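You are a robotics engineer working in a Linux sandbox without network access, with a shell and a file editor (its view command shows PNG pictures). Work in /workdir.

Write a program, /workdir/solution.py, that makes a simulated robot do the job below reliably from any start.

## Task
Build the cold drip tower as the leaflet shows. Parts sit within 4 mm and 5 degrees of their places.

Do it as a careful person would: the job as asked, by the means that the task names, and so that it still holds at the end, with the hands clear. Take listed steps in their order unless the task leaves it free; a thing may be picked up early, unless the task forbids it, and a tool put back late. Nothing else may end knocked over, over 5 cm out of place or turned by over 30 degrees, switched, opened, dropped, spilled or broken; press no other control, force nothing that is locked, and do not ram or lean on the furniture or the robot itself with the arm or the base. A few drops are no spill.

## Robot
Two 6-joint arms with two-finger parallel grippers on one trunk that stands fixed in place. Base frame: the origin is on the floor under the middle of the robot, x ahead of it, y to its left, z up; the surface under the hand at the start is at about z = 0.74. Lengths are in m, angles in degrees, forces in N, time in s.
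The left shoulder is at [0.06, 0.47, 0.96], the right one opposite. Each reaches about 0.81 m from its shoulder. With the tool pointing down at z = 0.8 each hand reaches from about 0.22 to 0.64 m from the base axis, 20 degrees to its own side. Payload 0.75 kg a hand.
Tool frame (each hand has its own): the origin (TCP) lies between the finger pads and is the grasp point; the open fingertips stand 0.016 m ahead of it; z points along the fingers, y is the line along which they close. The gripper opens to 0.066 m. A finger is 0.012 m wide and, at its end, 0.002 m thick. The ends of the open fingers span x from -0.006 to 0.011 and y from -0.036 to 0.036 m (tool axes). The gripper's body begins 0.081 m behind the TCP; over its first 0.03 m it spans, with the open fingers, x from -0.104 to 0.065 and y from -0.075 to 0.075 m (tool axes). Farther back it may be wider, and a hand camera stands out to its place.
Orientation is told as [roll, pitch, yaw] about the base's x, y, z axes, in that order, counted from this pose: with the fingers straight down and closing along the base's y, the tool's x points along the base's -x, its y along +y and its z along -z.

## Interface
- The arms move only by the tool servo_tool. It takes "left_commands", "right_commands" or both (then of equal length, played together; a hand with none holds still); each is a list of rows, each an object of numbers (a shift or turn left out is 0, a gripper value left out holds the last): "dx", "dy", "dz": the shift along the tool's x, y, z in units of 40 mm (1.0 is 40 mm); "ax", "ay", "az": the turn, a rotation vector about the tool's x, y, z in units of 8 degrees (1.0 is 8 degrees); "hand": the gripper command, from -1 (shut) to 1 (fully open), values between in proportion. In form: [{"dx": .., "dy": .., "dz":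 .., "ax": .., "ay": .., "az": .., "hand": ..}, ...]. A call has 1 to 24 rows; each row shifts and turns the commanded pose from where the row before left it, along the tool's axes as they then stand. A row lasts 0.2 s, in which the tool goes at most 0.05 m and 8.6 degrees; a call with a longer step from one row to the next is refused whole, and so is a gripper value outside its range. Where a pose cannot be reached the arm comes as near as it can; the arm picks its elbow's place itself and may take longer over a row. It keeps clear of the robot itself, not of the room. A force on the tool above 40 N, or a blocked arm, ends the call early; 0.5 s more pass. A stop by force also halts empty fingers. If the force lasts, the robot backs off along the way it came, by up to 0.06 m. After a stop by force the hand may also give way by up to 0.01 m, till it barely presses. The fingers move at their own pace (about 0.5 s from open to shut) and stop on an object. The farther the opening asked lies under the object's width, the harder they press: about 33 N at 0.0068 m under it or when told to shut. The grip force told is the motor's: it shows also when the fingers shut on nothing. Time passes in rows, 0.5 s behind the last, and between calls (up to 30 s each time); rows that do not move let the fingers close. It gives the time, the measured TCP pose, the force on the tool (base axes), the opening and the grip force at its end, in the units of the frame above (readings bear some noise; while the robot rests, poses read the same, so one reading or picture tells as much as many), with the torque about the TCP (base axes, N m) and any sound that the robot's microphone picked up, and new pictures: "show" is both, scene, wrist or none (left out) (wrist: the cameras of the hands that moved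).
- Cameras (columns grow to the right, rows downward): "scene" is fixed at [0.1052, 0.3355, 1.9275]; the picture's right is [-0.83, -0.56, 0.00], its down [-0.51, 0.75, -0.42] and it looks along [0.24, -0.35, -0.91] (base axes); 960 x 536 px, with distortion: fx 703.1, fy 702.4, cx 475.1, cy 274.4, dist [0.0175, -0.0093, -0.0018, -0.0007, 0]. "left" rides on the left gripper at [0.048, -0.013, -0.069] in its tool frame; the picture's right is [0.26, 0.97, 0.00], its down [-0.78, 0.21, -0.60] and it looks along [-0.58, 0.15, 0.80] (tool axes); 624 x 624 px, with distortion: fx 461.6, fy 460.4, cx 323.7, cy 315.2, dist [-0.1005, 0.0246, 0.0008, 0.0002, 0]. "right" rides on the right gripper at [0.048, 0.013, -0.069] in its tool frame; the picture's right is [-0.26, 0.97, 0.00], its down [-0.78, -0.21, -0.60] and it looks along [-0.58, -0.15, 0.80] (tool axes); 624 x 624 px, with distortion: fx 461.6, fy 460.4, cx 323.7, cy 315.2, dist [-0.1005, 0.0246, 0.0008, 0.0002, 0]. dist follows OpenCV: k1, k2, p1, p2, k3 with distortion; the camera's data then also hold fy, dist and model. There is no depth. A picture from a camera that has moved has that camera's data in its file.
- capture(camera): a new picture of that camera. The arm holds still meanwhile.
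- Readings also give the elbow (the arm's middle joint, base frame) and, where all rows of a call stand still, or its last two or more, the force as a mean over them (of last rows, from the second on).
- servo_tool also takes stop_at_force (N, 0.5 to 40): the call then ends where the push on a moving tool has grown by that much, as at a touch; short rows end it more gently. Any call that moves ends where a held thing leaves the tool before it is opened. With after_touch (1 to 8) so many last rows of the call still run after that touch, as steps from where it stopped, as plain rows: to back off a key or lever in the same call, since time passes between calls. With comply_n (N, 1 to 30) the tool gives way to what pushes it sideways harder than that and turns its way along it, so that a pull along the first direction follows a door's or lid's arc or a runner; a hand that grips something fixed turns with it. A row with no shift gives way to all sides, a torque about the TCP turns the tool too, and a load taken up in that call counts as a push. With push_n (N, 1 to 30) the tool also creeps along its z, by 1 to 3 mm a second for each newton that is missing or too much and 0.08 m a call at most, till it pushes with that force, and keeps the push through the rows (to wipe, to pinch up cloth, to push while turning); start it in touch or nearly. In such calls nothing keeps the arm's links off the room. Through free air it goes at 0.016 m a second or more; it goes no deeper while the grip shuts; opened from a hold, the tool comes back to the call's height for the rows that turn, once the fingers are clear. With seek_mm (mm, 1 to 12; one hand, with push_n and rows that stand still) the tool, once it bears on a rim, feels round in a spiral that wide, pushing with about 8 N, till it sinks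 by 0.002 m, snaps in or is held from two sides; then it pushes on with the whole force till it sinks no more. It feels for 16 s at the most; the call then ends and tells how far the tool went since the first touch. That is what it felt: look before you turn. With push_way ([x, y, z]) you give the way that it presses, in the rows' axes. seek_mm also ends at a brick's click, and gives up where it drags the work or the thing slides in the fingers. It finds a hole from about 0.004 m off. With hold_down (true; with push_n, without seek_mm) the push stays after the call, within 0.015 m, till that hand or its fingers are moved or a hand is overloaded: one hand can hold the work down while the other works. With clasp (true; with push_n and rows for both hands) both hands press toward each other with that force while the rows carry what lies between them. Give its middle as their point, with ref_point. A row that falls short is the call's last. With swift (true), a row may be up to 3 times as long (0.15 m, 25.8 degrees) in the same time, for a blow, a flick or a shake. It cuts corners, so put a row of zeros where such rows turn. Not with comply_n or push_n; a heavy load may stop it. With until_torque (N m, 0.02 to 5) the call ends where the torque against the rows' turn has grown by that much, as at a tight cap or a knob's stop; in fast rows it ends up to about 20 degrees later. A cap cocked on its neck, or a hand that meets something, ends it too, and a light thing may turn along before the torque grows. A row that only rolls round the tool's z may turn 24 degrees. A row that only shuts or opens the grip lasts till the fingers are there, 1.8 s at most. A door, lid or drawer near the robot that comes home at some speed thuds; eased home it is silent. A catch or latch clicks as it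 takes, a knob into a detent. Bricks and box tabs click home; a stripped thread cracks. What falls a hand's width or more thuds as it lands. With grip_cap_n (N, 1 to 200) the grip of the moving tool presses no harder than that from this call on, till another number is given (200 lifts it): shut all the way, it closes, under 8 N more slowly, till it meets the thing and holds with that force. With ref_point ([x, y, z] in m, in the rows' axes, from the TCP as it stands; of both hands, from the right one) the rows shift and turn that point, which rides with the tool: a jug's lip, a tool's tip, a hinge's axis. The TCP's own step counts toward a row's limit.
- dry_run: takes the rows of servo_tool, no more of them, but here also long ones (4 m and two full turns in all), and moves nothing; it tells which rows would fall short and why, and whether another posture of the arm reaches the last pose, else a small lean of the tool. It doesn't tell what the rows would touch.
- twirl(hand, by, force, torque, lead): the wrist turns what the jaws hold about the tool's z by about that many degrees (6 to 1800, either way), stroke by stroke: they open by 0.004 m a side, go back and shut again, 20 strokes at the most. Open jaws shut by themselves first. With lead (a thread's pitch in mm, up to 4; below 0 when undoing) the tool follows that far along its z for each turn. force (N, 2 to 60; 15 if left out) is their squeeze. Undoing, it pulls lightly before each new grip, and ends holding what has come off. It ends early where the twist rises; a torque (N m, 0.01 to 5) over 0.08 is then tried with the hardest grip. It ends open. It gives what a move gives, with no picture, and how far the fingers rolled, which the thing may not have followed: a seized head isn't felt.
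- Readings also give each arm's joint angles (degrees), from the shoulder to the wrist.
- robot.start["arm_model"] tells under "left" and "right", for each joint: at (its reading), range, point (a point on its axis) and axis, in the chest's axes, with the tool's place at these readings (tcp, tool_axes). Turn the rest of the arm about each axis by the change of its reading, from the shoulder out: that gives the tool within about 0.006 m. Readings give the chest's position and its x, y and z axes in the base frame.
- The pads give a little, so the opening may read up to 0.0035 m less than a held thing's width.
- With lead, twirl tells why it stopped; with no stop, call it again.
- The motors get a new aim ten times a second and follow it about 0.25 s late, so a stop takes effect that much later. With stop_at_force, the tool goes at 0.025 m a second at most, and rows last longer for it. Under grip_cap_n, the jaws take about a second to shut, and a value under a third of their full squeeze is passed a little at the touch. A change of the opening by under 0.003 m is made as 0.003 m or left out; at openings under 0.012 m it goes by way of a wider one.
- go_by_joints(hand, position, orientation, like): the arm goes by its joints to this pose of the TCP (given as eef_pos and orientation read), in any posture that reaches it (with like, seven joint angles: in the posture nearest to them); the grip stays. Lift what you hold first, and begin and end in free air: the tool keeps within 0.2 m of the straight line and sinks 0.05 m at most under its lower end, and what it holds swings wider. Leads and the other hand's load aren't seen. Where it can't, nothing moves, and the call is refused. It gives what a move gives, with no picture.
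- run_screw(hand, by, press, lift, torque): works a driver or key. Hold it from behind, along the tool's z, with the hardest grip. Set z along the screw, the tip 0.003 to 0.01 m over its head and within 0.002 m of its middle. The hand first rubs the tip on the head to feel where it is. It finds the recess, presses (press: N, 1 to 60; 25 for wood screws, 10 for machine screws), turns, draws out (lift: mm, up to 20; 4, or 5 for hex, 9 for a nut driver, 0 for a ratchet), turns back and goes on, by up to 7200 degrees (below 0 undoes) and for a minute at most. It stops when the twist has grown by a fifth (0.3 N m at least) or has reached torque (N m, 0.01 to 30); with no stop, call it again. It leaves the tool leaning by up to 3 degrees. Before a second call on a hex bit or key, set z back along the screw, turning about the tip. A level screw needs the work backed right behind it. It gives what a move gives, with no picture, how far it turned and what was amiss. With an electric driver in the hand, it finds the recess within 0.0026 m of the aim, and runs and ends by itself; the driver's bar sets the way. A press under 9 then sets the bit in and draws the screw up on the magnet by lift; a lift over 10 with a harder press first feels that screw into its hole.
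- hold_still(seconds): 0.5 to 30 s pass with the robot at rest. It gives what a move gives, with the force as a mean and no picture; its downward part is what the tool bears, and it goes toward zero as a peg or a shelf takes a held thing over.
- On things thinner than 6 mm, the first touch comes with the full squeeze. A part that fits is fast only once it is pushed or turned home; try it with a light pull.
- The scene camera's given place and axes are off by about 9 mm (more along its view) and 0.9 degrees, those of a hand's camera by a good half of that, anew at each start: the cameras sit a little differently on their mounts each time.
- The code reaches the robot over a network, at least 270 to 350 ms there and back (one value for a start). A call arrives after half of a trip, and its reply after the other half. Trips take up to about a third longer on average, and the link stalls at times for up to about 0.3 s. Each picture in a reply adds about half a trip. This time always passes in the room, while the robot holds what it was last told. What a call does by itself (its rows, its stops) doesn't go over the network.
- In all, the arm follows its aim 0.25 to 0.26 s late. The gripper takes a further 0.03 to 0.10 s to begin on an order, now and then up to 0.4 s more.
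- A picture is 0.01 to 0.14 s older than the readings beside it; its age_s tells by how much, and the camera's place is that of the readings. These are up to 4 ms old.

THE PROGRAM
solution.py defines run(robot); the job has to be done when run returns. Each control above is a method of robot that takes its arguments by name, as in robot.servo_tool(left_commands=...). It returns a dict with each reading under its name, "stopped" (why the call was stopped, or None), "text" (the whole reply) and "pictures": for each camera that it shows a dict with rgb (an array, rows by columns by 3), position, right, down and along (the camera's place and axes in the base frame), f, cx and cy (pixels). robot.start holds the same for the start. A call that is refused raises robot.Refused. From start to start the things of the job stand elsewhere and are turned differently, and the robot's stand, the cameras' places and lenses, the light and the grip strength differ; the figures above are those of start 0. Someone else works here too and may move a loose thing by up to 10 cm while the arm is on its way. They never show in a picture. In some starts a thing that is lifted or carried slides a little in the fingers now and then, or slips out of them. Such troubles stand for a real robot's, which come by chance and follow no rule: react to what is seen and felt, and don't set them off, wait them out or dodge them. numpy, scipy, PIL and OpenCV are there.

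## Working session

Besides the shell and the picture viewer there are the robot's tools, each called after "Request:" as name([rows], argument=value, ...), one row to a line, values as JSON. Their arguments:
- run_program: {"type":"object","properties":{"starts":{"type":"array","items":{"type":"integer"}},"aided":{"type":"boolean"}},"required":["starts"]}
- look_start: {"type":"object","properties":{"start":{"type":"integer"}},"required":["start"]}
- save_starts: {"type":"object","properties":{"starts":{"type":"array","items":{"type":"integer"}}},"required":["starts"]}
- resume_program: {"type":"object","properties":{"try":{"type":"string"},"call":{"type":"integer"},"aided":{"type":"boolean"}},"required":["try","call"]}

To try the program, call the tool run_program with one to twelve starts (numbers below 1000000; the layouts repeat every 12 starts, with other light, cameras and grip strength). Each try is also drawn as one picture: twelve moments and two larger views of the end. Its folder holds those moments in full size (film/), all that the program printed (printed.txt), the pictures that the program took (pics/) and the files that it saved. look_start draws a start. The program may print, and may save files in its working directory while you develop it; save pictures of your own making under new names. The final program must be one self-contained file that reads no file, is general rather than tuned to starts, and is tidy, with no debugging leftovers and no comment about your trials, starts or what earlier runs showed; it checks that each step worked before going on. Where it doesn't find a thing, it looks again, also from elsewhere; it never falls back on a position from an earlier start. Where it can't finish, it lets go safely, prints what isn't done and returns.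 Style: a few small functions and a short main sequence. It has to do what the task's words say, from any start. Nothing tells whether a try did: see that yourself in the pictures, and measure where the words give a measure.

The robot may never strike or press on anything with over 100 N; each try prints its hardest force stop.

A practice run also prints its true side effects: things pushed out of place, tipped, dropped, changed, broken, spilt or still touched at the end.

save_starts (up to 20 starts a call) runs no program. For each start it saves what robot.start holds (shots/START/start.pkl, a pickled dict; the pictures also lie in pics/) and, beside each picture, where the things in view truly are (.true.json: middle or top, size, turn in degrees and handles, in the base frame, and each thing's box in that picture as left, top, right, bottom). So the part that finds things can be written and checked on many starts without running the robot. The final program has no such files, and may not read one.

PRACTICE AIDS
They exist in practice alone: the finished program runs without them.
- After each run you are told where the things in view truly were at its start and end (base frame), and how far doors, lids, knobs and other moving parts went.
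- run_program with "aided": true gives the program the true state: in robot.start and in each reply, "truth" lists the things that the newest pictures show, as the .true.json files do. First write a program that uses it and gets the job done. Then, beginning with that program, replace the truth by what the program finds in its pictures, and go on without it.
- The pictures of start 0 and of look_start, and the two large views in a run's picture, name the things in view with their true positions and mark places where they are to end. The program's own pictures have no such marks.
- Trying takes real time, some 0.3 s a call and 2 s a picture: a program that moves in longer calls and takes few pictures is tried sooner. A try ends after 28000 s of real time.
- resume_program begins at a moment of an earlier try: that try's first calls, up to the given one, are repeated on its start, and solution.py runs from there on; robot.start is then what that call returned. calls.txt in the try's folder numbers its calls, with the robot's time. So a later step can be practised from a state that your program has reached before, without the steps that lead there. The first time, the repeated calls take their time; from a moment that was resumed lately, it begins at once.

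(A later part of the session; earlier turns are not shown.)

```bash
cd /workdir; cat src/10_kin.py src/20_shapes.py
```

```text
"""Builds the cold drip tower.

Each hand first calibrates its joints and its camera on the tower's base. Every part is then found by
fitting its outline to the hand's pictures, measured again in the fingers, set down and checked.
Lengths are in mm, angles in degrees, poses are 4 x 4 matrices in the base frame.
"""
import functools
import itertools
from collections import Counter

import cv2
import numpy as np
from scipy.optimize import least_squares
from scipy.spatial.transform import Rotation

TABLE = 740.0
X, Y, Z = 0, 1, 2
SIDES = ("right", "left")
SHOULDER = {"right": np.array([60.0, -470, 960]), "left": np.array([60.0, 470, 960])}
OPEN = 66.0


class Trouble(Exception):
    """A step that did not work."""


# ---------------------------------------------------------------- poses and kinematics

def shift(x=0.0, y=0.0, z=0.0):
    T = np.eye(4)
    T[:3, 3] = x, y, z
    return T


def spin(axis, angle):
    T, (i, j) = np.eye(4), ((1, 2), (2, 0), (0, 1))[axis]
    T[i, i] = T[j, j] = np.cos(np.radians(angle))
    T[j, i] = np.sin(np.radians(angle))
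    T[i, j] = -T[j, i]
    return T


def twist(v):
    """The pose made of a shift and a rotation vector."""
    T = shift(*v[:3])
    T[:3, :3] = cv2.Rodrigues(np.radians(np.array(v[3:], float)))[0]
    return T


def untwist(T):
    return np.r_[T[:3, 3], Rotation.from_matrix(T[:3, :3]).as_rotvec(degrees=True)]


def inv(T):
    return np.linalg.inv(T)


def norm(v):
    return np.linalg.norm(v, axis=-1)


def first(option):
    return option[0]


def carried(T, points):
    return np.asarray(points) @ T[:3, :3].T + T[:3, 3]


def bearing(v):
    return np.degrees(np.arctan2(v[1], v[0]))


def lean(T):
    return np.degrees(np.arccos(np.clip(T[2, 2], -1, 1)))


def upright(T, height):
    """The pose stood level at this height."""
    return shift(T[0, 3], T[1, 3], height) @ spin(Z, bearing(T[:, 0]))


def tool_pose(point, heading, tilt, roll=0.0):
    """The tool at a point, tilted from straight down toward a heading."""
    return shift(*point) @ spin(Z, heading) @ spin(Y, 180 - tilt) @ spin(Z, roll)


def links(side, q):
    """Frames of the shoulder, elbow, wrist and tool."""
    shoulder = shift(*SHOULDER[side]) @ spin(Z, q[0]) @ spin(Y, q[1])
    elbow = shoulder @ shift(59.55, 0, 300) @ spin(Y, q[2])
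    wrist = elbow @ shift(z=300) @ spin(Z, q[3]) @ spin(Y, q[4])
    return shoulder, elbow, wrist, wrist @ spin(Z, q[5]) @ shift(z=200)


def forward(side, q):
    return links(side, q)[3]


def inverse(side, T):
    """Joint angles for a tool pose, with the wrist bent downward."""
    wrist = T[:3, 3] - 200 * T[:3, 2] - SHOULDER[side]
    out, far = np.hypot(*wrist[:2]), norm(wrist)
    upper = np.arctan2(out, wrist[2]) - np.arccos(min(1.0, (305.85**2 + far**2 - 300**2) / (611.7 * far)))
    fore = np.degrees(np.arctan2(out - 305.85 * np.sin(upper), wrist[2] - 305.85 * np.cos(upper)))
    waist, shoulder = bearing(wrist), np.degrees(upper) - 11.227
    R = (spin(Y, -fore) @ spin(Z, -waist) @ T)[:3, :3]
    return np.array([waist, shoulder, fore - shoulder, bearing(R[:, 2]), lean(R), bearing([-R[2, 0], R[2, 1]])])


def slack(q):
    """Degrees to the nearest joint limit or singular posture."""
    return min((q - [-100, -60, 22, -158, 10, -158]).min(), ([100, 66, 168, 158, 118, 158] - q).min())


def stride(side, a, b):
    """Roughly how far the hand's parts move between two postures."""
    return norm(forward(side, a)[:3, 3] - forward(side, b)[:3, 3]) + 1.5 * abs(a - b).max()


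def gravity(side, q):
    """Torque of the arm's weight on each joint, in N m."""
    shoulder, elbow, wrist, tool = links(side, q)
    masses = [(0.8, carried(shoulder, [42, 0, 210])), (0.6, carried(elbow, [0, 0, 150])),
              (0.9, carried(tool, [-12, 0, -110]))]
    joints = [(shoulder, Y, 0), (elbow, Y, 1), (elbow, Z, 2), (wrist, Y, 2)]
    torque = [sum(-0.0098 * kg * np.cross(T[:3, axis], at - T[:3, 3])[2] for kg, at in masses[borne:])
              for T, axis, borne in joints]
    return np.r_[0, torque, 0]


# ---------------------------------------------------------------- the parts' shapes

WOOD, WALNUT, BRASS, BLACK, WHITE, GLASS = (np.log(np.array(rgb) + 12.0) for rgb in (
    (190, 160, 100), (85, 52, 36), (140, 98, 20), (28, 27, 22), (170, 160, 140), (140, 135, 95)))
FAR = 60.0
CORNERS = [64.0 * np.array([np.cos(a), np.sin(a), 0]) for a in np.radians([0, 120, 240])]


class Shape:
    """The edges that a part shows and the tubes that it fills; the origin is the middle of its underside."""

    def __init__(self, tubes, turns=False):
        self.tubes = np.array(tubes, float)  # x, y, inner radius, outer radius, bottom, top, opaque
        self.turns, self.height = turns, self.tubes[:, 5].max()
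        self.radius = (norm(self.tubes[:, :2]) + self.tubes[:, 3]).max()
        self.surface = np.vstack([fan(0, 360, 6 + int(outer / 3)) * outer + [x, y, z]
                                  for x, y, _, outer, bottom, top, _ in self.tubes
                                  for z in np.linspace(bottom, top, int((top - bottom) / 20) + 2)])
        self.rims, self.cones = [], []

    def rim(self, points, outward, before, after, colours, sharp):
        """A level edge between two faces, whose slopes are given as (outward, up) parts of their normals."""
        faces = [outward * n[0] + [0, 0, n[1]] for n in (before, after)]
        rest = np.tile(np.r_[colours[0], colours[1], sharp], (len(points), 1))
        self.rims.append(np.hstack([points, np.cross([0, 0, 1], outward), *faces, rest]))
        return self

    def lathe(self, profile, at=(0, 0, 0)):
        """A turned body. Profile rows: radius, height, colour from there on, and 1 for a sharp edge, 0 for an
        edge seen only in outline, None for one not to be trusted."""
        steps = np.diff([row[:2] for row in profile], axis=0)
        normals = steps[:, ::-1] * [1, -1] / norm(steps)[:, None]
        for i, (r, z, colour, sharp) in enumerate(profile[:-1]):
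            if abs(steps[i][1]) > 3 and normals[i][0] > 0.3:
                self.cones.append((np.array(at, float), (r, z), profile[i + 1][:2], normals[i], colour))
            if i and sharp is not None:
                outward = fan(0, 360, int(np.clip(1.7 * r, 12, 110)))
                self.rim(outward * r + [0, 0, z] + at, outward, normals[i - 1], normals[i],
                         (profile[i - 1][2], colour), sharp)
        return self

    def edges(self, eye):
        """Rows of point, tangent and contrast (left against right) of the edges that face the eye."""
        rims = np.vstack(self.rims)
        sight = eye - rims[:, :3]
        facing = [(sight * rims[:, k:k + 3]).sum(1) / norm(sight) for k in (6, 9)]
        right, left = (np.where(f[:, None] > 0, rims[:, k:k + 3], WOOD) for f, k in zip(facing, (12, 15)))
        shown = (facing[0] * facing[1] < 0) | ((np.minimum(*facing) > 0.1) & (rims[:, 18] > 0))
        found = [np.hstack([rims[:, :6], left - right])[shown]]
        for at, low, high, normal, colour in self.cones:
            e = eye - at
            cosine = (low[0] - normal[1] / normal[0] * (e[2] - low[1])) / np.hypot(*e[:2])
            count = max(2, int((high[1] - low[1]) / 3))
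            for sign in (-1, 1) if abs(cosine) < 0.97 else ():
                outward = spin(Z, bearing(e) + sign * np.degrees(np.arccos(cosine)))[:3, 0]
                a, b = (at + outward * r + [0, 0, z] for r, z in (low, high))
                points = a + np.outer((np.arange(count) + 0.7) / (count + 0.4), b - a)
                found.append(np.c_[points, np.tile(np.r_[sign * (b - a) / norm(b - a), colour - WOOD], (count, 1))])
        return np.vstack(found)

    def gap(self, points, radii):
        """The least distance to these balls, up to FAR."""
        near = np.maximum(norm(points[:, :2]) - self.radius, points[:, 2] - self.height) - radii < FAR
        if not near.any():
            return FAR
        x, y, inner, outer, bottom, top, _ = self.tubes.T
        out, z = np.hypot(points[near, :1] - x, points[near, 1:2] - y), points[near, 2:]
        side, over = np.maximum(out - outer, inner - out).clip(0), np.maximum(bottom - z, z - top).clip(0)
        return min(FAR, (np.hypot(side, over) - radii[near, None]).min())


def fan(start, end, count):
    angles = np.radians(start + (end - start) * (np.arange(count) + 0.5) / count)
    return np.c_[np.cos(angles), np.sin(angles), 0 * angles]


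def base_shape():
    shape = Shape([(0, 0, 0, 83, 2, 19, 1), (0, 0, 39, 43, 21, 26, 1)] +
                  [(*c[:2], 0, 5, 21, 33, 1) for c in CORNERS], turns=True)
    shape.lathe([(83.1, 2, BRASS, None), (83.1, 8, WALNUT, 1), (83.1, 18.9, WALNUT, 0), (81.2, 21, WALNUT, 0),
                 (43.1, 21, BRASS, None), (43.1, 28.1, BRASS, 1), (41.5, 28.1, BRASS, None), (38.9, 25.8, WALNUT, 1),
                 (38.9, 21, WALNUT, None)])
    for corner in CORNERS:
        shape.lathe([(4.9, 21, BRASS, None), (4.9, 31.5, BRASS, 0), (3, 35.3, BRASS, 0), (0, 35.3, BRASS, None)], corner)
    return shape


def shelf_shape():
    shape = Shape([(0, 0, 24, 40, 0, 12, 1)] + [(*c[:2] * share, 0, 15, 0, 12, 1) for c in CORNERS for share in (0.61, 0.69)] +
                  [(*c[:2], 5.5, 15, 0, 12, 1) for c in CORNERS], turns=True)
    arcs = [(0, 40, fan(24, 96, 15)), (CORNERS[0], 15, fan(-90, 90, 14)),
            (0, -24, fan(0, 120, 14)), (CORNERS[0], -5.4, fan(0, 360, 14))]
    runs = [(at + r * out, out) for at, r, out in arcs]
    runs += [(np.outer(np.linspace(40, 63, 8), [1, 0, 0]) + 15 * out, out) for out in
             (np.tile([0, side, 0], (8, 1)) for side in (-1, 1))]
    for (points, outward), angle in itertools.product(runs, (0, 120, 240)):
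        R = spin(Z, angle)[:3, :3].T
        shape.rim(points @ R + [0, 0, 12], outward @ R, (1, 0), (0, 1), (WALNUT - 0.5, WALNUT), 1)
        shape.rim(points @ R, outward @ R, (0, -1), (1, 0), (WALNUT, WALNUT - 0.5), 0)
    return shape


def finger(opening, sign, back):
    """The four corners of a finger's section, so far behind its tip (tool axes)."""
    inner, outer = opening / 2 + 0.099 * back, opening / 2 + 1.9 + 0.44 * back
    return np.array([(x, sign * y, 16 - back) for x, y in (
        (-1.2 - 0.356 * back, inner), (8.9 + 0.284 * back, inner),
        (8.7 + 0.2 * back, outer), (-1.2 - 0.356 * back, outer))])


def dotted(a, b, spacing, contrast):
    """Edge rows along a straight line."""
    length = norm(b - a)
    return [np.r_[a + (b - a) * t / length, (b - a) / length, contrast] for t in np.arange(0.5, length - 0.3, spacing)]


class Fingers(Shape):
    """The outline of the open fingers' ends (tool axes)."""

    def edges(self, eye):
        found = []
        for sign in (-1, 1):
            corners = np.vstack([finger(OPEN, sign, back) for back in (0, 30)])
            sight = corners - eye
            hull = cv2.convexHull(np.float32(sight[:, :2] / sight[:, 2:]), returnPoints=False)[:, 0]
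            for i, j in zip(hull, np.roll(hull, 1)):
                found += dotted(corners[i], corners[j], 1, BLACK - WOOD) if min(i, j) < 4 else []
        return np.array(found)


class Leaflet(Shape):
    """The leaflet leans back from the middle of its lower edge; the wall may be right behind it."""

    def edges(self, eye):
        corners = np.array([(80, 210, 145), (0, 210, 3), (0, -210, 3), (80, -210, 145)], float)
        return np.vstack([dotted(a, b, 6, WHITE - WOOD) for a, b in zip(corners, corners[1:])])

    def gap(self, points, radii):
        x, y, z = points.T
        wedge = np.max([0.49 * z - 0.87 * x, abs(y) - 210, z - 265], axis=0)
        return min(FAR, (np.minimum(wedge, 195 - x) - radii).min())


SHAPES = {
    "fingers": Fingers([(0, 0, 0, 0, 0, 0, 0)]),
    "leaflet": Leaflet([(0, 0, 0, 0, 0, 0, 0)]),
    "base": base_shape(),
    "board": Shape([(0, 0, 0, 34, -12, 0, 0), (0, 0, 0, 5, 0, 11, 0)]),
    "shelf": shelf_shape(),
    "hub": Shape([(0, 0, 24, 40, 0, 12, 1)]).lathe(
        [(24, 0, WALNUT, None), (40, 0, WALNUT, 0), (40, 12, WALNUT, 0), (24, 12, WALNUT, 0), (24, 0, WALNUT, 0),
         (40, 0, WALNUT, None)]),
    "pillar": Shape([(0, 0, 0, 11, 0, 100, 1), (0, 0, 0, 5, 100, 124, 1)]).lathe(
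        [(0, 0, BRASS, None), (10.8, 0, BRASS, 0), (10.8, 16, WALNUT, 1), (10.8, 100, WALNUT, 1),
         (4.9, 100, BRASS, None), (4.9, 122.5, BRASS, 0), (2.7, 126, BRASS, 0), (0, 126, BRASS, None)]),
    "carafe": Shape([(0, 0, 0, 38, 0, 50, 0), (0, 0, 0, 32, 50, 58, 0), (0, 0, 25, 26.3, 65, 82, 1)]).lathe(
        [(35, 0, GLASS, None), (37.6, 3, GLASS, 0), (37.6, 46, GLASS, 0), (25.8, 61, GLASS, None),
         (26.2, 65.2, BLACK, 1), (26.2, 81.7, BLACK, 0), (0, 81.7, BLACK, None)]),
    "chamber": Shape([(0, 0, 0, 21, 0, 11, 1), (0, 0, 0, 29, 11, 13.7, 1), (0, 0, 26, 28.5, 13, 76, 0),
                      (0, 0, 28.5, 29.5, 69, 76, 1)]).lathe(
        [(0, 0, BLACK, None), (21.2, 0, BLACK, 0), (21.2, 11, BLACK, None), (29, 11, BLACK, 0), (29, 13.7, BLACK, 0),
         (28.2, 13.7, GLASS, None), (28.2, 69.2, BLACK, None), (29.5, 69.2, BLACK, 1), (29.5, 76, BLACK, 0),
         (0, 76, BLACK, None)]),
    "filter": Shape([(0, 0, 0, 24, 0, 4, 1), (0, 0, 0, 3, 4, 51, 1), (0, 0, 0, 7, 51, 68, 1)]).lathe(
        [(0, 0, WHITE, None), (24, 0, WHITE, 0), (24, 4, WHITE, 1), (3, 4, WHITE, None), (3, 51.5, WHITE, None),
         (7, 51.5, WHITE, 0), (7, 66.5, WHITE, 0), (5, 68.5, WHITE, 0), (0, 68.5, WHITE, None)]),
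    "flask": Shape([(0, 0, 0, 22, 0, 11, 1), (0, 0, 0, 29, 11, 13, 1), (0, 0, 0, 44, 22, 62, 0),
                    (0, 0, 26.5, 27.5, 77, 90, 1)]).lathe(
        [(0, 0, BRASS, None), (22.2, 0, BRASS, 0), (22.2, 11, BRASS, None), (29, 11, BRASS, 0), (29, 13, GLASS, None),
         (43.9, 31.5, GLASS, 0), (43.9, 56, GLASS, 0), (26.5, 75, GLASS, None), (27.5, 77.4, BRASS, 1),
         (27.5, 89.4, BRASS, 0), (0, 89.4, BRASS, None)]),
    "lid": Shape([(0, 0, 0, 21.5, 0, 8, 1), (0, 0, 0, 29, 8, 14, 1), (0, 0, 0, 9, 14, 30, 1)]).lathe(
        [(0, 0, WALNUT, None), (21.5, 0, WALNUT, 0), (21.5, 7.8, WALNUT, None), (29, 7.8, WALNUT, 0),
         (29, 13.6, WALNUT, 0), (27, 15.8, WALNUT, 0), (9, 15.8, BRASS, None), (9, 29, BRASS, 0), (6.7, 31, BRASS, 0),
         (0, 31, BRASS, None)]),
}


class Part:
    def __init__(self, name, pose):
        self.name, self.shape, self.pose = name, SHAPES[name], pose

    def at(self, pose):
        return Part(self.name, pose)

    @property
    def middle(self):
        return carried(self.pose, [0, 0, self.shape.height / 2])

    @property
    def surface(self):
        return carried(self.pose, self.shape.surface)

    @property
    def fallen(self):
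        return lean(self.pose) > 45

    def local(self, points):
        return (points - self.pose[:3, 3]) @ self.pose[:3, :3]

    def hides(self, points, eye, margin):
        """Which points the part hides from the eye; margin grows it."""
        points, eye = self.local(points)[:, None], self.local(eye)
        x, y, inner, outer, bottom, top, _ = self.shape.tubes[self.shape.tubes[:, 6] > 0].T
        ray = eye - points
        ends = (np.array([bottom - margin, top + margin])[:, None] - points[..., 2]) / (ray[..., 2] + 1e-9)
        enter, leave = np.maximum(ends.min(0), 0), np.minimum(ends.max(0), 1)
        start, flat = points[..., :2] - np.c_[x, y], ray[..., :2]
        nearest = np.clip(-(start * flat).sum(-1) / ((flat * flat).sum(-1) + 1e-9), enter, leave)
        least, *most = (norm(start + t[..., None] * flat) for t in (nearest, enter, leave))
        return ((enter < leave) & (least < outer + margin) & (np.maximum(*most) > inner - margin)).any(1)

    def gap(self, points, radii=0):
        return self.shape.gap(self.local(points), np.zeros(len(points)) + radii)

    def clear_of(self, others):
        core = carried(self.pose, self.shape.surface * [0.7, 0.7, 1])
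        return all(other.gap(core) > 1 for other in others)
```

```bash
cd /workdir; cat src/30_vision.py src/50_calibration.py; cat dev/spy.py dev/ev.py dev/lib.py dev/show.py
```

```text
# ---------------------------------------------------------------- pictures

def camera_pose(picture):
    T = shift(*np.array(picture["position"]) * 1000)
    T[:3, :3] = np.array([picture["right"], picture["down"], picture["along"]]).T
    return twist(untwist(T))


class View:
    """A picture of a hand's camera, with the arm's readings at that time."""

    def __init__(self, arm, picture):
        self.arm, self.reading, self.opening = arm, arm.reading, arm.opening
        self.focal, self.centre = np.array([picture["f"], picture["fy"]]), np.array([picture["cx"], picture["cy"]])
        self.lens = picture["dist"]
        self.image = cv2.GaussianBlur(picture["rgb"].astype(np.float32), (0, 0), 0.8)
        self.maps = None
        self.locate()

    def locate(self):
        """Takes the camera's pose from the arm's calibration, and masks the fingers."""
        self.hand = forward(self.arm.side, self.arm.true_joints(self.reading))
        self.camera = self.hand @ self.arm.mount
        self.free = np.zeros(self.image[::2, ::2].shape[:2], np.uint8)
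        self.free[3:-3, 3:-3] = 1
        for sign in (-1, 1):
            corners = np.vstack([finger(self.opening, sign, back) for back in (0, 20, 40, 55, 68)])
            hull = cv2.convexHull((self.project(carried(self.hand, corners)) / 2 + 0.5).astype(np.int32))
            cv2.fillConvexPoly(self.free, hull, 0)
            cv2.polylines(self.free, [hull], True, 0, 6)

    def project(self, points):
        local = (points - self.camera[:3, 3]) @ self.camera[:3, :3]
        x, y = (local[..., i] / np.maximum(local[..., 2], 1.0) for i in (0, 1))
        k1, k2, p1, p2, k3 = self.lens
        r2 = np.minimum(x * x + y * y, 1.5)
        gain = 1 + r2 * (k1 + r2 * (k2 + r2 * k3))
        return np.stack([x * gain + 2 * p1 * x * y + p2 * (r2 + 2 * x * x),
                         y * gain + 2 * p2 * x * y + p1 * (r2 + 2 * y * y)], -1) * self.focal + self.centre

    def index(self, pixels):
        """Where the pixels lie in the flattened maps, which have half the picture's size."""
        rows, columns = self.free.shape
        return (np.clip(pixels[..., 1] / 2 + 0.5, 0, rows - 1).astype(int) * columns +
                np.clip(pixels[..., 0] / 2 + 0.5, 0, columns - 1).astype(int))

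    def shows(self, points):
        return self.free.ravel()[self.index(self.project(points))] > 0

    def normals(self, edges):
        """Pixels of edge rows, and the picture's directions to their left."""
        pixels = self.project(edges[:, :3])
        along = self.project(edges[:, :3] + 0.1 * edges[:, 3:6]) - pixels
        return pixels, along[:, ::-1] * [1, -1] / (norm(along)[:, None] + 1e-9)

    def visible(self, parts, others=()):
        """The edge rows of these parts that nothing hides."""
        eye, found = self.camera[:3, 3], []
        for part in parts:
            edges = part.shape.edges(part.local(eye))
            edges[:, :3], edges[:, 3:6] = carried(part.pose, edges[:, :3]), edges[:, 3:6] @ part.pose[:3, :3].T
            sight = np.linspace(eye, part.middle, 25)
            for other in (*parts, *others):
                if other.gap(sight, max(part.shape.radius, part.shape.height / 2)) < 25:
                    edges = edges[~other.hides(edges[:, :3], eye, 1.5 if other in others else -0.6)]
            found.append(edges)
        return np.vstack(found)

    def seek(self, edges, reach):
        """For each edge row: its normal, how far off the picture's edge lies along that, and a weight."""
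        pixels, normal = self.normals(edges)
        steps = np.arange(-reach - 1.5, reach + 1.6, 0.5)
        line = pixels[:, None] + steps[:, None] * normal[:, None]
        profile = sum(cv2.remap(self.image, (line + side * normal[:, None, ::-1] * [1, -1]).astype(np.float32),
                                None, cv2.INTER_LINEAR, borderMode=cv2.BORDER_REPLICATE) for side in (-1.5, 0, 1.5)) / 3
        slope = profile[:, 2:] - profile[:, :-2]
        strength, steps = norm(slope), steps[2:-2]
        relative = (slope / (profile[:, 1:-1] + 12))[:, 1:-1]
        agree = (relative * edges[:, None, 6:]).sum(-1) / (norm(relative) * norm(edges[:, None, 6:]) + 1e-9)
        agree = np.where(norm(edges[:, None, 6:]) > 0.05, np.clip(0.7 + 0.6 * agree, 0.3, 1), 0.9)
        before, here, after = strength[:, :-2], strength[:, 1:-1], strength[:, 2:]
        merit = ((here >= before) & (here > after)) * agree * np.sqrt(here) * np.exp(-0.8 * (steps / reach)**2)
        best = np.arange(len(edges)), merit.argmax(1)
        offset = steps[best[1]] + 0.25 * (before - after)[best] / np.minimum((before - 2 * here + after)[best], -1e-6)
        return normal, offset, (merit[best] > 0) * agree[best] * np.clip((here[best] - 1.5) / 6, 0, 1)

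    def response(self, edges, motions):
        """How well the edges match for each displacement of their pixels, and the share of them in view."""
        if self.maps is None:
            self.maps = self.edge_maps()
        pixels, normal = self.normals(edges)
        turn = np.round(np.arctan2(normal[:, 1], normal[:, 0]) * 8 / np.pi).astype(int)
        blue = edges[:, 8]
        layer = np.where(abs(blue) > 0.25, (turn + 8 * (blue < 0)) % 16, 16 + turn % 8)
        where = self.index(pixels + motions)
        free = self.free.ravel()[where]
        return (self.maps[layer, where] * free).mean(-1) / 255, free.mean(-1)

    def edge_maps(self):
        """Edge strength in 16 directions of rising blue, then in 8 directions of any change of colour."""
        image = np.log(cv2.GaussianBlur(self.image, (0, 0), 0.8) + 12)
        dx, dy = (cv2.Sobel(image, -1, *order) / 8 for order in ((1, 0), (0, 1)))
        maps = np.zeros((24, self.free.size), np.uint8)
        for k, (c, s, _) in enumerate(fan(-11.25, 168.75, 8).astype(np.float32)):
            across, along = c * dx + s * dy, abs(c * dy - s * dx)
            layers = {k: across[..., 2] - along[..., 2], k + 8: -across[..., 2] - along[..., 2],
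                      k + 16: (abs(across) - along).max(-1)}
            for layer, value in layers.items():
                value = cv2.dilate(np.clip(value * 5000 - 30, 0, 255).astype(np.uint8), np.ones((3, 3)))
                maps[layer] = cv2.GaussianBlur(value, (0, 0), 1)[::2, ::2].ravel()
        return maps


def pixel_rates(view, points, frame):
    """How the points' pixels move per mm and degree of a twist in this frame."""
    axes = frame[:3, :3].T[:, None]
    motions = np.vstack([axes + 0 * points, np.cross(np.radians(axes), points - frame[:3, 3])])
    return (view.project(points + 0.01 * motions) - view.project(points)) * 100


def fit(views, parts, frame, spread, others=(), reaches=(8, 5, 3, 2, 2), start=np.zeros(6)):
    """Moves the parts as one until their edges lie on the pictures'; spread is the doubt along and about the frame's
    axes. Gives the motion, the share of the edges that match, and the count of edges in view."""
    state, prior = np.array(start, float), 1 / np.array(spread, float)**2
    for reach in reaches:
        pose = frame @ twist(state)
        moved = [part.at(pose @ inv(frame) @ part.pose) for part in parts]
        rates, offsets, weights = [np.zeros((0, 6))], [[]], [[]]
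        for view in views:
            edges = view.visible(moved, others)
            edges = edges[view.shows(edges[:, :3])]
            if len(edges):
                normal, offset, weight = view.seek(edges, reach)
                rates.append((pixel_rates(view, edges[:, :3], pose) * normal).sum(-1).T)
                offsets.append(offset)
                weights.append(weight)
        rates, offsets, weights = np.vstack(rates), np.concatenate(offsets), np.concatenate(weights)
        step = np.zeros(6)
        for _ in range(6):
            trust = weights / (1 + ((offsets - rates @ step) / (0.25 * reach))**2)
            step = np.linalg.solve(rates.T * trust @ rates + np.diag(prior), rates.T @ (trust * offsets) - prior * state)
        state = untwist(twist(state) @ twist(step))
    match = (weights * (abs(offsets - rates @ step) < 1.2)).sum() / max(len(weights), 1)
    return frame @ twist(state) @ inv(frame), match, len(weights)


def grid(**spans):
    """All twists within (half range, step) along x, y, z and about u, v, w."""
    axes = [np.arange(-(half // step), half // step + 1) * step for half, step in (spans.get(a, (0, 1)) for a in "xyzuvw")]
    return np.stack(np.meshgrid(*axes), -1).reshape(-1, 6).astype(float)


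def scan(views, parts, frame, twists, others=(), most=110):
    """The best of these small twists by a rough score of the parts' outline, and that score."""
    total, seen = np.zeros(len(twists)), np.zeros(len(twists))
    for view in views:
        edges = view.visible(parts, others)
        edges = edges[::len(edges) // most + 1]
        if len(edges):
            score, share = view.response(edges, np.tensordot(twists, pixel_rates(view, edges[:, :3], frame), 1))
            total, seen = total + score, seen + share
    scores = total / (seen + 0.25)
    return twists[scores.argmax()], scores.max()


def best_turn(views, part, others=()):
    """A three-cornered part turned about its axis to where it fits best."""
    turned = [part.at(part.pose @ spin(Z, angle)) for angle in np.arange(-60, 60, 3)]
    return max(turned, key=lambda p: scan(views, [p], p.pose, grid(w=(1, 1)), others, 400)[1])


def facing(views, part):
    return [view for view in views if view.shows(np.vstack([part.middle, part.surface])).mean() > 0.3]


def search(views, name, rests, places, others, count):
    """The likeliest parts of a kind that lie in one of these poses near one of these places, each with its match."""
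    peaks, found = [], []
    for rest in rests:
        tile = grid(x=(24, 3), y=(24, 3), w=(5 * Part(name, rest).fallen, 5))
        for x, y in places:
            part = Part("hub" if name == "shelf" else name, shift(x, y) @ rest)
            best, score = scan(facing(views, part), [part], shift(x, y), tile, others, 70)
            peaks.append((score, Part(name, shift(x, y) @ twist(best) @ rest)))
    for _, part in sorted(peaks, key=first, reverse=True):
        if len(found) < count and part.clear_of(others) and all(norm(other.local(part.pose[:3, 3])) > 11 for _, other in found):
            part = best_turn(facing(views, part), part, others) if part.shape.turns else part
            found.append(refine(views, part, others))
    return found


def refine(views, part, others, spread=(4, 4, 0.01, 0.01, 0.01, 4)):
    """The match of a part, and the part where it matches best."""
    move, match, count = fit(facing(views, part), [part], shift(*part.middle), spread, others, (5, 3, 2))
    return match * count / (count + 20), part.at(move @ part.pose)


# ---------------------------------------------------------------- calibration

FLEX = np.array([0, 0, 0.01, 0.35, 0.12, 0])  # degrees per N m that the readings miss


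def measure_mount(arm, views):
    """Finds the camera's place on the hand from the fingers' outline."""
    fingers, tool = [Part("fingers", np.eye(4))], np.eye(4)
    for view in views:
        view.camera, view.free[3:-3, 3:-3] = arm.drawn_mount, 1
    start, _ = scan(views, fingers, tool, grid(x=(14, 0.8), y=(14, 0.8), z=(14, 2)))
    move, match, _ = fit(views, fingers, tool, [6, 6, 6, 0.3, 0.3, 0.3], reaches=(12, 8, 5, 3, 2, 2), start=start)
    arm.mount = arm.rough_mount = inv(move) @ arm.drawn_mount
    for view in views:
        view.locate()
    if match < 0.5:
        raise Trouble(f"the {arm.side} camera does not show the fingers")


def sight_base(view, base):
    """The base in the camera's axes as one picture shows it, or None."""
    start, _ = scan([view], [base], base.pose, grid(x=(50, 2.5), y=(50, 2.5), z=(18, 6)))
    move, _, _ = fit([view], [base], base.pose, [30, 30, 30, 4, 4, 1], reaches=(10, 7, 4), start=start)
    base = best_turn([view], base.at(move @ base.pose))
    move, match, count = fit([view], [base], base.pose, [10, 10, 10, 3, 3, 5])
    return inv(view.camera) @ move @ base.pose if match > 0.5 and count > 200 else None


def solve_calibration(arms, sightings, base):
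    """Sets the arms' errors so that the (view, base in camera axes) pairs agree. Gives the base and those that do."""
    if min(sum(view.arm is arm for view, _ in sightings) for arm in arms) < 4:
        raise Trouble("too few pictures agree on the base")
    doubt = np.tile(np.r_[1.5, 1.5, 1.5, 1.5, 2, 3, 0.01, 0.03, 0.05, 0.2, 0.1, 0.01, [0.25] * 6], len(arms))

    def errors(x):
        for arm, own in zip(arms, (x[3:] * doubt).reshape(-1, 18)):
            arm.zero, arm.flex, arm.mount = own[:6], FLEX + own[6:12], twist(own[12:]) @ arm.rough_mount
        found, misfit = base.pose @ shift(*x[:2]) @ spin(Z, x[2]), []
        for view, seen in sightings:
            arm = view.arm
            error = inv(found) @ forward(arm.side, arm.true_joints(view.reading)) @ arm.mount @ seen
            error = error @ spin(Z, -120 * np.round(bearing(error[:, 0]) / 120))
            misfit.append(untwist(error) / [0.3, 0.3, 0.4, 0.2, 0.2, 0.25])
        return np.r_[np.ravel(misfit), x[3:], x[:3] / 15]

    x = least_squares(errors, np.zeros(3 + len(doubt)), loss="soft_l1", f_scale=2, max_nfev=25).x
    misfit = norm(errors(x)[:6 * len(sightings)].reshape(-1, 6))
    return base.at(base.pose @ shift(*x[:2]) @ spin(Z, x[2])), list(itertools.compress(sightings, misfit < 6))


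def calibrate_on(base, arms, views):
    """Finds the arms' errors and the base's place; each round sights the base from a better guess."""
    for last_round in (False, True):
        sightings = [(view, seen) for view in facing(views, base) if (seen := sight_base(view, base)) is not None]
        base, sightings = solve_calibration(arms, sightings, base)
        if last_round:
            base, _ = solve_calibration(arms, sightings, base)
        for view in views:
            view.locate()
    return base


import pickle, time, traceback, sys, os
np.set_printoptions(linewidth=200, suppress=True, precision=1)
TRACE = open('trace.txt', 'w', buffering=1); T0 = time.time()
def log(*a): print('[%d %ds c%ds]' % (len(SPY.calls), time.time() - T0, time.process_time()), *a, file=TRACE)
class Spy:
    def __init__(s, robot):
        s.robot, s.start, s.Refused, s.calls, s.last = robot, robot.start, robot.Refused, [], robot.start
    def __getattr__(s, name):
        def call(**kw):
            r = getattr(s.robot, name)(**kw)
            s.calls.append((name, kw, {k: v for k, v in r.items() if k not in ('pictures', 'text')}))
            odd = [l for l in r['text'].split('\n') if l.strip() and 'joints allow' not in l and not l.startswith(('left_', 'right_', 'chest', 'time'))]
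            if name != 'capture' and (r.get('stopped') or any(w in r['text'] for w in ('short', 'sound', 'heard', 'thud', 'click', 'reach'))): log('!!', name, r.get('stopped'), odd[:6])
            s.last = r
            return r
        return call
VIEWS = []; TAG = []
def wrap(owner, name, after=None, before=None):
    f = getattr(owner, name) if not isinstance(owner, dict) else owner[name]
    def g(*a, **k):
        if before: before(*a, **k)
        r = f(*a, **k)
        if after: after(r, *a, **k)
        return r
    if isinstance(owner, dict): owner[name] = g
    else: setattr(owner, name, g)
def looked(v, self):
    r = SPY.last; p = dict(r['pictures'][self.side])
    p['rgb'] = cv2.imencode('.png', p['rgb'])[1]
    VIEWS.append(dict(side=self.side, pic=p, reading=v.reading, opening=v.opening, truth=r.get('truth'), call=len(SPY.calls), tag=TAG.pop() if TAG else sys._getframe(2).f_code.co_name,
                      cal=(self.zero.copy(), self.flex.copy(), self.mount.copy(), self.drawn_mount.copy()), measures=[]))
    v.number = len(VIEWS) - 1
wrap(Arm, 'look', looked)
def measured(r, self, view, parts, frame, twists, spread, others):
    who = sys._getframe(2).f_code.co_name.replace('measure_fit', 'measure_tower'); pack = lambda L: [(p.name, p.pose.copy()) for p in L]
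    VIEWS[view.number]['measures'].append(dict(who=who, parts=pack(parts), frame=frame, twists=twists if len(twists) < 9 else twists[[0, -1]], spread=spread, others=pack(others), result=r))
    log('  view', view.number, who, parts[-1].name, untwist(inv(frame) @ r[0] @ frame), 'match %.2f n %d' % r[1:])
wrap(Builder, 'measure', measured)
def where(p): return '%s %s%s' % (p.name, p.pose[:3, 3].round(), ' LYING %.0f %.0f' % (lean(p.pose), bearing(p.pose[:, 2])) if p.fallen else '')
wrap(Builder, 'plan', lambda r, *a: log('PLAN', r[0].side, 'tilt %.0f' % (180 - lean(r[1])), where(r[2]), 'hd %.0f' % bearing(-(r[2].pose @ r[1])[:, 0]), '->', where(r[3]), 'hd %.0f' % bearing(-(r[3].pose @ r[1])[:, 0]), 'final' if r[4] else 'RELAY'))
wrap(Builder, 'lower', lambda r, self, arm, aim, depth: (log('  lowered', r, untwist(inv(aim) @ arm.pose @ arm.load.pose), 'F', SPY.calls[-1][2].get(arm.side + '_force')), r and depth and TAG.append('lower')))
wrap(globals(), 'sits', lambda r, seat, pose, play: log('  sits' if r else '  NOT SITTING', play, untwist(inv(seat) @ pose)))
wrap(Builder, 'find_loose', lambda r, self, views, rests: (rests is lying or self.missing) and log('FOUND', rests.__name__, 'missing', list(self.missing.elements()), '; '.join(map(where, self.tower[:1] + self.fixtures[:1] + self.loose))))
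wrap(globals(), 'refine', lambda r, views, *a: sys._getframe(2).f_code.co_name in ('find_loose',) and log('  close look', where(r[1]), '%.2f' % r[0], len(views)))
wrap(Builder, 'find_at_seat', lambda r, self, *a: log('AT SEAT', len(self.tower), list(self.missing.elements())))
wrap(Builder, 'free_hand', None, lambda *a: log('FREE HAND'))
wrap(Arm, 'grip', lambda r, self, o: log('    grip %.1f force %s' % (self.opening, SPY.last[self.side + '_finger_force'])) if o == 0 else None)
wrap(globals(), 'solve_calibration', lambda r, arms, S, *a: log('CAL', len(r[1]), len(S), [(x.zero, x.mount[:3, 3]) for x in arms]))
_init = Trouble.__init__
def _trouble(self, *a): log('TROUBLE', *a); _init(self, *a)
Trouble.__init__ = _trouble
_run = run
def run(robot):
    global SPY
    SPY = Spy(robot)
    try: _run(SPY)
    except Exception: log(traceback.format_exc()); print(traceback.format_exc()[-400:])
    finally:
        log('END'); pickle.dump((VIEWS, SPY.calls), open('log.pkl', 'wb'))
"""ev.py prefix: compact digest: per PLAN with problems"""
import sys,glob,re
for d in sorted(glob.glob(f'/workdir/runs/{sys.argv[1]}*')):
    L=open(d+'/trace.txt').read().split('\n')
    print('==',d.split('/')[-1],L[-2][:24],'plans',sum('PLAN' in l for l in L))
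    plan='';acc=[];view='';shown=0
    def flush():
        global shown
        if acc and (len(acc)>1 or acc[0][0]!='b'):
            shown+=1
            if shown<int(sys.argv[2]) if len(sys.argv)>2 else shown<7: print('  ',re.sub(r'\s+',' ',plan)[:118],'::',' '.join(acc)[:260])
    for l in L:
        m=re.search(r'view (\d+)',l)
        if m: view=m.group(1)
        if 'PLAN' in l: flush(); acc=[]; plan='v'+view+' '+l[l.index('PLAN')+5:].replace('.','').replace('tilt ','t')
        if 'lowered False' in l: acc.append('b')
        if 'NOT SITTING' in l: acc.append('N'+re.sub(r'\s+',' ',l[l.index('SITTING')+7:]))
        if 'TROUBLE' in l: acc.append('T(v%s c%s):'%(view,l[1:].split()[0])+l[l.index('TROUBLE')+8:][:52]+';')
    flush()
"""offline helpers: load logs as View objects"""
import sys, pickle, glob
sys.path.insert(0,'/workdir/dev')
import core
from core import *
from mont import mont
class FakeArm:
    def __init__(s, side, cal):
        s.side=side; s.zero,s.flex,s.mount,s.drawn_mount=[np.array(c) for c in cal[:4]]
    true_joints=Arm.true_joints
def load(run):
    V,calls=pickle.load(open(glob.glob(f'/workdir/runs/{run}/log.pkl')[0],'rb'))[:2]
    arms={}; out=[]
    for i,d in enumerate(V):
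        arm=FakeArm(d['side'],d['cal']); arms[d['side']]=arm
        arm.reading,arm.opening=d['reading'],d['opening']
        p=dict(d['pic']); p['rgb']=cv2.imdecode(p['rgb'],1)
        v=View(arm,p); v.rgb=p['rgb']; v.tag=d.get('tag'); v.truth=d['truth']; v.number=i; v.d=d
        out.append(v)
    return arms,out,calls
def truth(views):
    T={}
    for v in views:
        for t in v.truth or []:
            if 'centre' not in t or 'yaw' not in t: continue
            c=np.array(t['centre'])*1000
            L=T.setdefault(t['name'],[])
            if not any(norm(c-o[0])<20 for o in L): L.append((c,t['yaw'],t))
    return T
def draw(v,parts=(),scale=1,others=(),rot=True,crop=None,mask=False,col=(0,255,0)):
    im=cv2.resize(v.rgb[...,::-1],None,fx=scale,fy=scale,interpolation=cv2.INTER_CUBIC)
    if mask: im=(im*(0.6+0.4*cv2.resize(v.free,None,fx=scale,fy=scale,interpolation=cv2.INTER_NEAREST))[...,None]).astype(np.uint8)
    for part in parts:
        e=v.visible([part],[p for p in list(parts)+list(others) if p is not part])
        e=e[v.shows(e[:,:3])]
        for p in (v.project(e[:,:3])+.5)*scale-.5:
            cv2.circle(im,(int(p[0]*16),int(p[1]*16)),12,col,-1,cv2.LINE_AA,4)
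    if crop is not None:
        c=((v.project(np.array(crop[0],float))+.5)*scale).astype(int); h=int(crop[1]*scale)
        im=cv2.copyMakeBorder(im,h,h,h,h,0); c=np.clip(c,0,624*scale).astype(int); im=im[c[1]:c[1]+2*h,c[0]:c[0]+2*h]
    im=np.ascontiguousarray(im[::-1,::-1] if rot else im)
    cv2.putText(im,f'{getattr(v,"number","")} {getattr(v,"tag","") or ""}',(3,14),0,.5,(0,255,255),1,cv2.LINE_AA)
    return im
np.set_printoptions(linewidth=200,suppress=True,precision=2)
NAMES={'glass carafe':'carafe','water flask':'flask','flask lid':'lid','white filter':'filter','grounds chamber':'chamber','walnut shelf':'shelf','walnut pillar':'pillar','tower base':'base','base':'base'}
def loadcal(run):
    arms,V,calls=load(run); cal,b=pickle.load(open('/workdir/v/cal.pkl','rb'))[run]
    for s,a in arms.items(): a.zero,a.flex,a.mount=cal[s]
    for v in V: v.locate()
    T=truth(V); c,yaw,_=T['tower base'][0]; D=b@inv(shift(c[0],c[1],740)@spin(Z,yaw+90))
    P=[]
    for name,L in T.items():
        if name in NAMES:
            for c,yaw,t in L:
                p=shift(c[0],c[1],t['foot_top_z'][0]*1000)@spin(Z,yaw+90)@shift(-16*(name=='walnut shelf'))
                P.append(Part(NAMES[name],D@p))
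    return V,P

def measured(v,scale=1,crop=None,**k):
    parts=[];others=[]
    for m in v.d['measures']:
        parts+=[Part(n,m['result'][0]@p) for n,p in m['parts']]
    return draw(v,parts,scale,crop=crop,**k)
from lib import *
run=sys.argv[1]; ids=[int(a) for a in sys.argv[2].split(',')]; plain=len(sys.argv)>3
arms,V,calls=load(run)
mont([draw(V[i]) if plain else measured(V[i]) for i in ids],'/workdir/v/a.png',min(3,len(ids)) if len(ids)!=4 else 2)
```

```bash
cd /workdir; cat runs/019_start49/printed.txt | head -30; grep -n -v "measure_load\|measure_tower" runs/019_start49/trace.txt | cut -c1-260 | head -90
```

```text
Setback: the carafe is not where it was.
Setback: the pillar has slipped in the left hand.
Setback: the pillar has slipped in the left hand.
Setback: not to be seen: pillar.
Setback: the left arm stopped: stopped in row 12 (left hand): the force on the tool passed its limit at 47 N (the readings are from after the stop); the commanded pose is now the measured one.
Setback: the left arm stopped: stopped in row 12 (left hand): the force on the tool passed its limit at 47 N (the readings are from after the stop); the commanded pose is now the measured one.
Setback: the left arm stopped: stopped in row 14 (left hand): the force on the tool passed its limit at 46 N (the readings are from after the stop); the commanded pose is now the measured one.
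Setback: the left arm stopped: stopped in row 12 (left hand): the force on the tool passed its limit at 56 N (the readings are from after the stop); the commanded pose is now the measured one.
Not built in: pillar, pillar, shelf, chamber, filter, pillar, pillar, pillar, shelf, flask, lid
1:[45 119s c17s] CAL 11 12 [(array([-0.6,  1.4, -1.3,  0.7,  2.1,  2.9]), array([ 48.6,  13.8, -77.2])), (array([ 0.4, -1.3,  0.9, -1. , -1. ,  0.8]), array([ 47. , -14.6, -63.1]))]
2:[45 150s c23s] CAL 12 12 [(array([-0.8, -0.3,  0.1,  0.7,  1.8,  2.9]), array([ 48.6,  13.6, -77.6])), (array([-0. , -0.3,  0.2, -1. , -0.9,  0.8]), array([ 46.9, -14.5, -63.1]))]
3:[45 167s c27s] CAL 12 12 [(array([-0.8, -0.3,  0.1,  0.7,  1.8,  2.9]), array([ 48.6,  13.7, -77.6])), (array([-0. , -0.3,  0.2, -1. , -0.9,  0.8]), array([ 46.9, -14.5, -63.1]))]
4:[45 232s c40s] AT SEAT 1 ['carafe', 'pillar', 'pillar', 'pillar', 'pillar', 'pillar', 'pillar', 'shelf', 'shelf', 'chamber', 'filter', 'flask', 'lid']
5:[49 432s c81s]   close look shelf [254. 117. 740.] 0.79 1
6:[53 437s c81s]   close look filter [ 335. -371.  740.] 0.60 1
7:[57 441s c81s]   close look pillar [392. 284. 752.] 0.66 1
8:[59 443s c81s]   close look pillar [388. 229. 752.] 0.74 1
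9:[63 448s c81s]   close look chamber [210. -40. 740.] 0.55 1
10:[67 455s c82s]   close look shelf [241. 279. 740.] 0.66 1
11:[69 457s c82s]   close look pillar [443. 224. 752.] 0.80 1
12:[71 459s c82s]   close look pillar [448. 279. 752.] 0.75 1
13:[71 459s c82s] FOUND lying missing [] base [405. -67. 740.]; leaflet [526. -71. 740.]; pillar [440. 168. 752.]; lid [ 513. -406.  740.]; pillar [385. 174. 752.]; carafe [ 222. -265.  740.]; flask [ 429. -248.  740.]; shelf [254. 117. 740.]; filter [ 335. -3
14:[71 461s c83s] PLAN right tilt 0 carafe [ 222. -265.  740.] hd 0 -> carafe [405. -67. 762.] hd 56 final
15:[75 469s c84s]   view 26 measure_part carafe [-1.1 -1.3  1.3 -0.1 -0.7 -0. ] match 0.86 n 125
16:[77 472s c84s]   view 27 measure_part carafe [ 0.1 -0.1  0.  -0.1 -0.4  0. ] match 0.87 n 119
17:[79 474s c84s]     grip 50.0 force 33.2
37:[91 494s c86s]   lowered True [ 1.7 -1.1  1.5 -0.1 -0.2 -0.1] F [1.6, 2.3, 3.2]
48:[92 498s c87s]   sits 6 [-2.1 -0.6  2.2  0.3  3.  -0. ]
49:[96 504s c87s]   view 31 measure_part carafe [-1.1 -1.6  1.6 -0.5 -0.   0. ] match 0.40 n 111
50:[96 504s c87s] TROUBLE the carafe is not where it was
51:[96 504s c87s] FREE HAND
52:[124 543s c92s]   sits 4 [-1.  -0.8 -0.2 -1.1  1.6 -0. ]
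53:[124 543s c92s] AT SEAT 2 []
54:[124 543s c92s] FOUND lying missing [] base [404. -68. 740.]; leaflet [526. -71. 740.]; pillar [440. 168. 752.]; lid [ 513. -406.  740.]; pillar [385. 174. 752.]; flask [ 429. -248.  740.]; shelf [254. 117. 740.]; filter [ 335. -371.  740.]; pillar [392. 28
55:[124 549s c97s] PLAN left tilt 30 pillar [392. 284. 752.] hd -60 -> pillar [ 368. -121.  762.] hd -64 final
56:[129 558s c98s]   view 44 measure_part pillar [-0.2  0.7  0.9  0.  -0.2  0. ] match 0.86 n 98
57:[131 560s c98s]   view 45 measure_part pillar [-0.3  0.3 -0.2 -0.1 -0.1 -0. ] match 0.83 n 100
58:[135 563s c98s]     grip 20.6 force 32.5
64:[148 581s c100s]   lowered True [ 0.7 -0.7  1.1 -0.1 -0.1 -0.1] F [-7.4, 11.8, 3.4]
68:[149 583s c100s]   sits 6 [ 0.8 -0.1  0.9  0.2 -0.  -0.1]
69:[153 587s c100s]   view 49 measure_part pillar [-1.1  1.2  1.3  0.  -0.  -0. ] match 0.87 n 91
70:[153 587s c100s]   sits 4 [-1.6 -0.4  1.3  0.  -0.  -0. ]
71:[153 593s c104s] PLAN left tilt 30 pillar [448. 279. 752.] hd -60 -> pillar [469. -72. 762.] hd -49 final
72:[157 599s c105s]   view 50 measure_part pillar [-0.7  1.3  1.2  0.  -0.2 -0. ] match 0.92 n 99
73:[159 602s c105s]   view 51 measure_part pillar [ 0.2 -0.  -0.  -0.1 -0.1 -0. ] match 0.94 n 102
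74:[161 603s c105s]     grip 20.6 force 33.0
75:[163 605s c105s] TROUBLE the pillar has slipped in the left hand
76:[163 605s c105s] FREE HAND
81:[169 616s c107s]   lowered False [12.1  5.5 21.4  1.  -2.2  0.6] F [-0.4, -0.1, 16.8]
84:[172 620s c107s]   lowered False [ 8.8  4.9 18.3  0.8 -1.5  0.6] F [0.2, -0.4, 13.5]
87:[175 624s c107s]   lowered False [ 9.6  5.6 18.5  0.9 -1.9  0.4] F [2.6, -0.5, 13.9]
97:[178 630s c108s]   lowered False [ 9.6  5.9 19.5  0.9 -1.7  0.5] F [-0.1, -0.9, 14.1]
100:[181 634s c109s]   lowered False [ 6.8  4.1 17.3  0.7 -1.3  0.4] F [0.2, -1.0, 12.5]
101:[182 635s c109s] TROUBLE the pillar has slipped in the left hand
102:[182 635s c109s] FREE HAND
103:[185 640s c109s] !! servo_tool None ['heard: thud']
104:[211 678s c115s] AT SEAT 3 ['pillar']
105:[216 695s c121s]   close look pillar [411. 440. 740.] 0.15 1
106:[220 700s c122s]   close look pillar [ 542. -121.  752.] 0.28 1
107:[220 700s c122s] FOUND standing missing ['pillar'] base [405. -67. 740.]; leaflet [526. -71. 740.]; pillar [440. 168. 752.]; lid [ 513. -406.  740.]; pillar [385. 174. 752.]; flask [ 429. -248.  740.]; shelf [254. 117. 740.]; filter [ 335. -371.  740.]; pi
108:[222 948s c309s]   close look pillar [ 163. -466.  763.] LYING 90 89 0.01 1
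109:[225 952s c309s]   close look pillar [ 452. -624.  763.] LYING 90 179 0.07 1
110:[228 956s c309s]   close look pillar [ 417. -628.  763.] LYING 90 176 0.11 1
111:[231 961s c310s]   close look pillar [ 166. -272.  751.] LYING 90 -90 0.03 1
112:[233 963s c310s]   close look pillar [ 166. -259.  751.] LYING 90 -90 0.01 1
113:[236 968s c310s]   close look pillar [ 409. -642.  763.] LYING 90 156 0.06 1
114:[239 973s c310s]   close look pillar [ 167. -221.  751.] LYING 90 -91 0.01 1
115:[239 973s c310s] FOUND lying missing ['pillar'] base [405. -67. 740.]; leaflet [526. -71. 740.]; pillar [440. 168. 752.]; lid [ 513. -406.  740.]; pillar [385. 174. 752.]; flask [ 429. -248.  740.]; shelf [254. 117. 740.]; filter [ 335. -371.  740.]; pilla
116:[239 973s c310s] TROUBLE not to be seen: pillar
117:[239 973s c310s] FREE HAND
118:[267 1024s c316s] AT SEAT 3 ['pillar', 'filter']
119:[269 1044s c325s]   close look pillar [219. 402. 740.] 0.12 1
120:[271 1046s c325s]   close look pillar [215. 401. 752.] 0.10 1
121:[275 1051s c325s]   close look filter [ 335. -371.  740.] 0.60 1
122:[278 1056s c326s] !! servo_tool stopped in row 12 (left hand): the force on the tool passed its limit at 47 N (the readings are from after the stop); the commanded pose is now the measured one ['stops so far: 1, the hardest at 47 N', 'stopped in row 12 (le
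123:[278 1056s c326s] TROUBLE the left arm stopped: stopped in row 12 (left hand): the force on the tool passed its limit at 47 N (the readings are from after the stop); the commanded pose is now the measured one
124:[278 1056s c326s] FREE HAND
125:[305 1103s c332s] AT SEAT 3 ['pillar']
126:[308 1116s c337s] !! servo_tool stopped in row 12 (left hand): the force on the tool passed its limit at 47 N (the readings are from after the stop); the commanded pose is now the measured one ['stops so far: 2, the hardest at 47 N', 'stopped in row 12 (le
127:[308 1116s c337s] TROUBLE the left arm stopped: stopped in row 12 (left hand): the force on the tool passed its limit at 47 N (the readings are from after the stop); the commanded pose is now the measured one
128:[308 1116s c337s] FREE HAND
129:[335 1155s c344s] AT SEAT 3 ['pillar']
130:[339 1170s c350s] !! servo_tool stopped in row 14 (left hand): the force on the tool passed its limit at 46 N (the readings are from after the stop); the commanded pose is now the measured one ['stops so far: 3, the hardest at 47 N', 'stopped in row 14 (le
131:[339 1170s c350s] TROUBLE the left arm stopped: stopped in row 14 (left hand): the force on the tool passed its limit at 46 N (the readings are from after the stop); the commanded pose is now the measured one
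132:[339 1170s c350s] FREE HAND
133:[367 1208s c356s] AT SEAT 3 ['pillar', 'filter']
134:[372 1226s c364s]   close look pillar [218. 400. 752.] 0.11 1
135:[374 1227s c364s]   close look pillar [217. 400. 740.] 0.11 1
136:[378 1231s c365s]   close look filter [ 335. -371.  740.] 0.59 1
137:[381 1235s c365s] !! servo_tool stopped in row 12 (left hand): the force on the tool passed its limit at 56 N (the readings are from after the stop); the commanded pose is now the measured one ['stops so far: 4, the hardest at 56 N', 'stopped in row 12 (le
138:[381 1235s c365s] TROUBLE the left arm stopped: stopped in row 12 (left hand): the force on the tool passed its limit at 56 N (the readings are from after the stop); the commanded pose is now the measured one
139:[381 1235s c365s] FREE HAND
140:[383 1236s c365s] END
```

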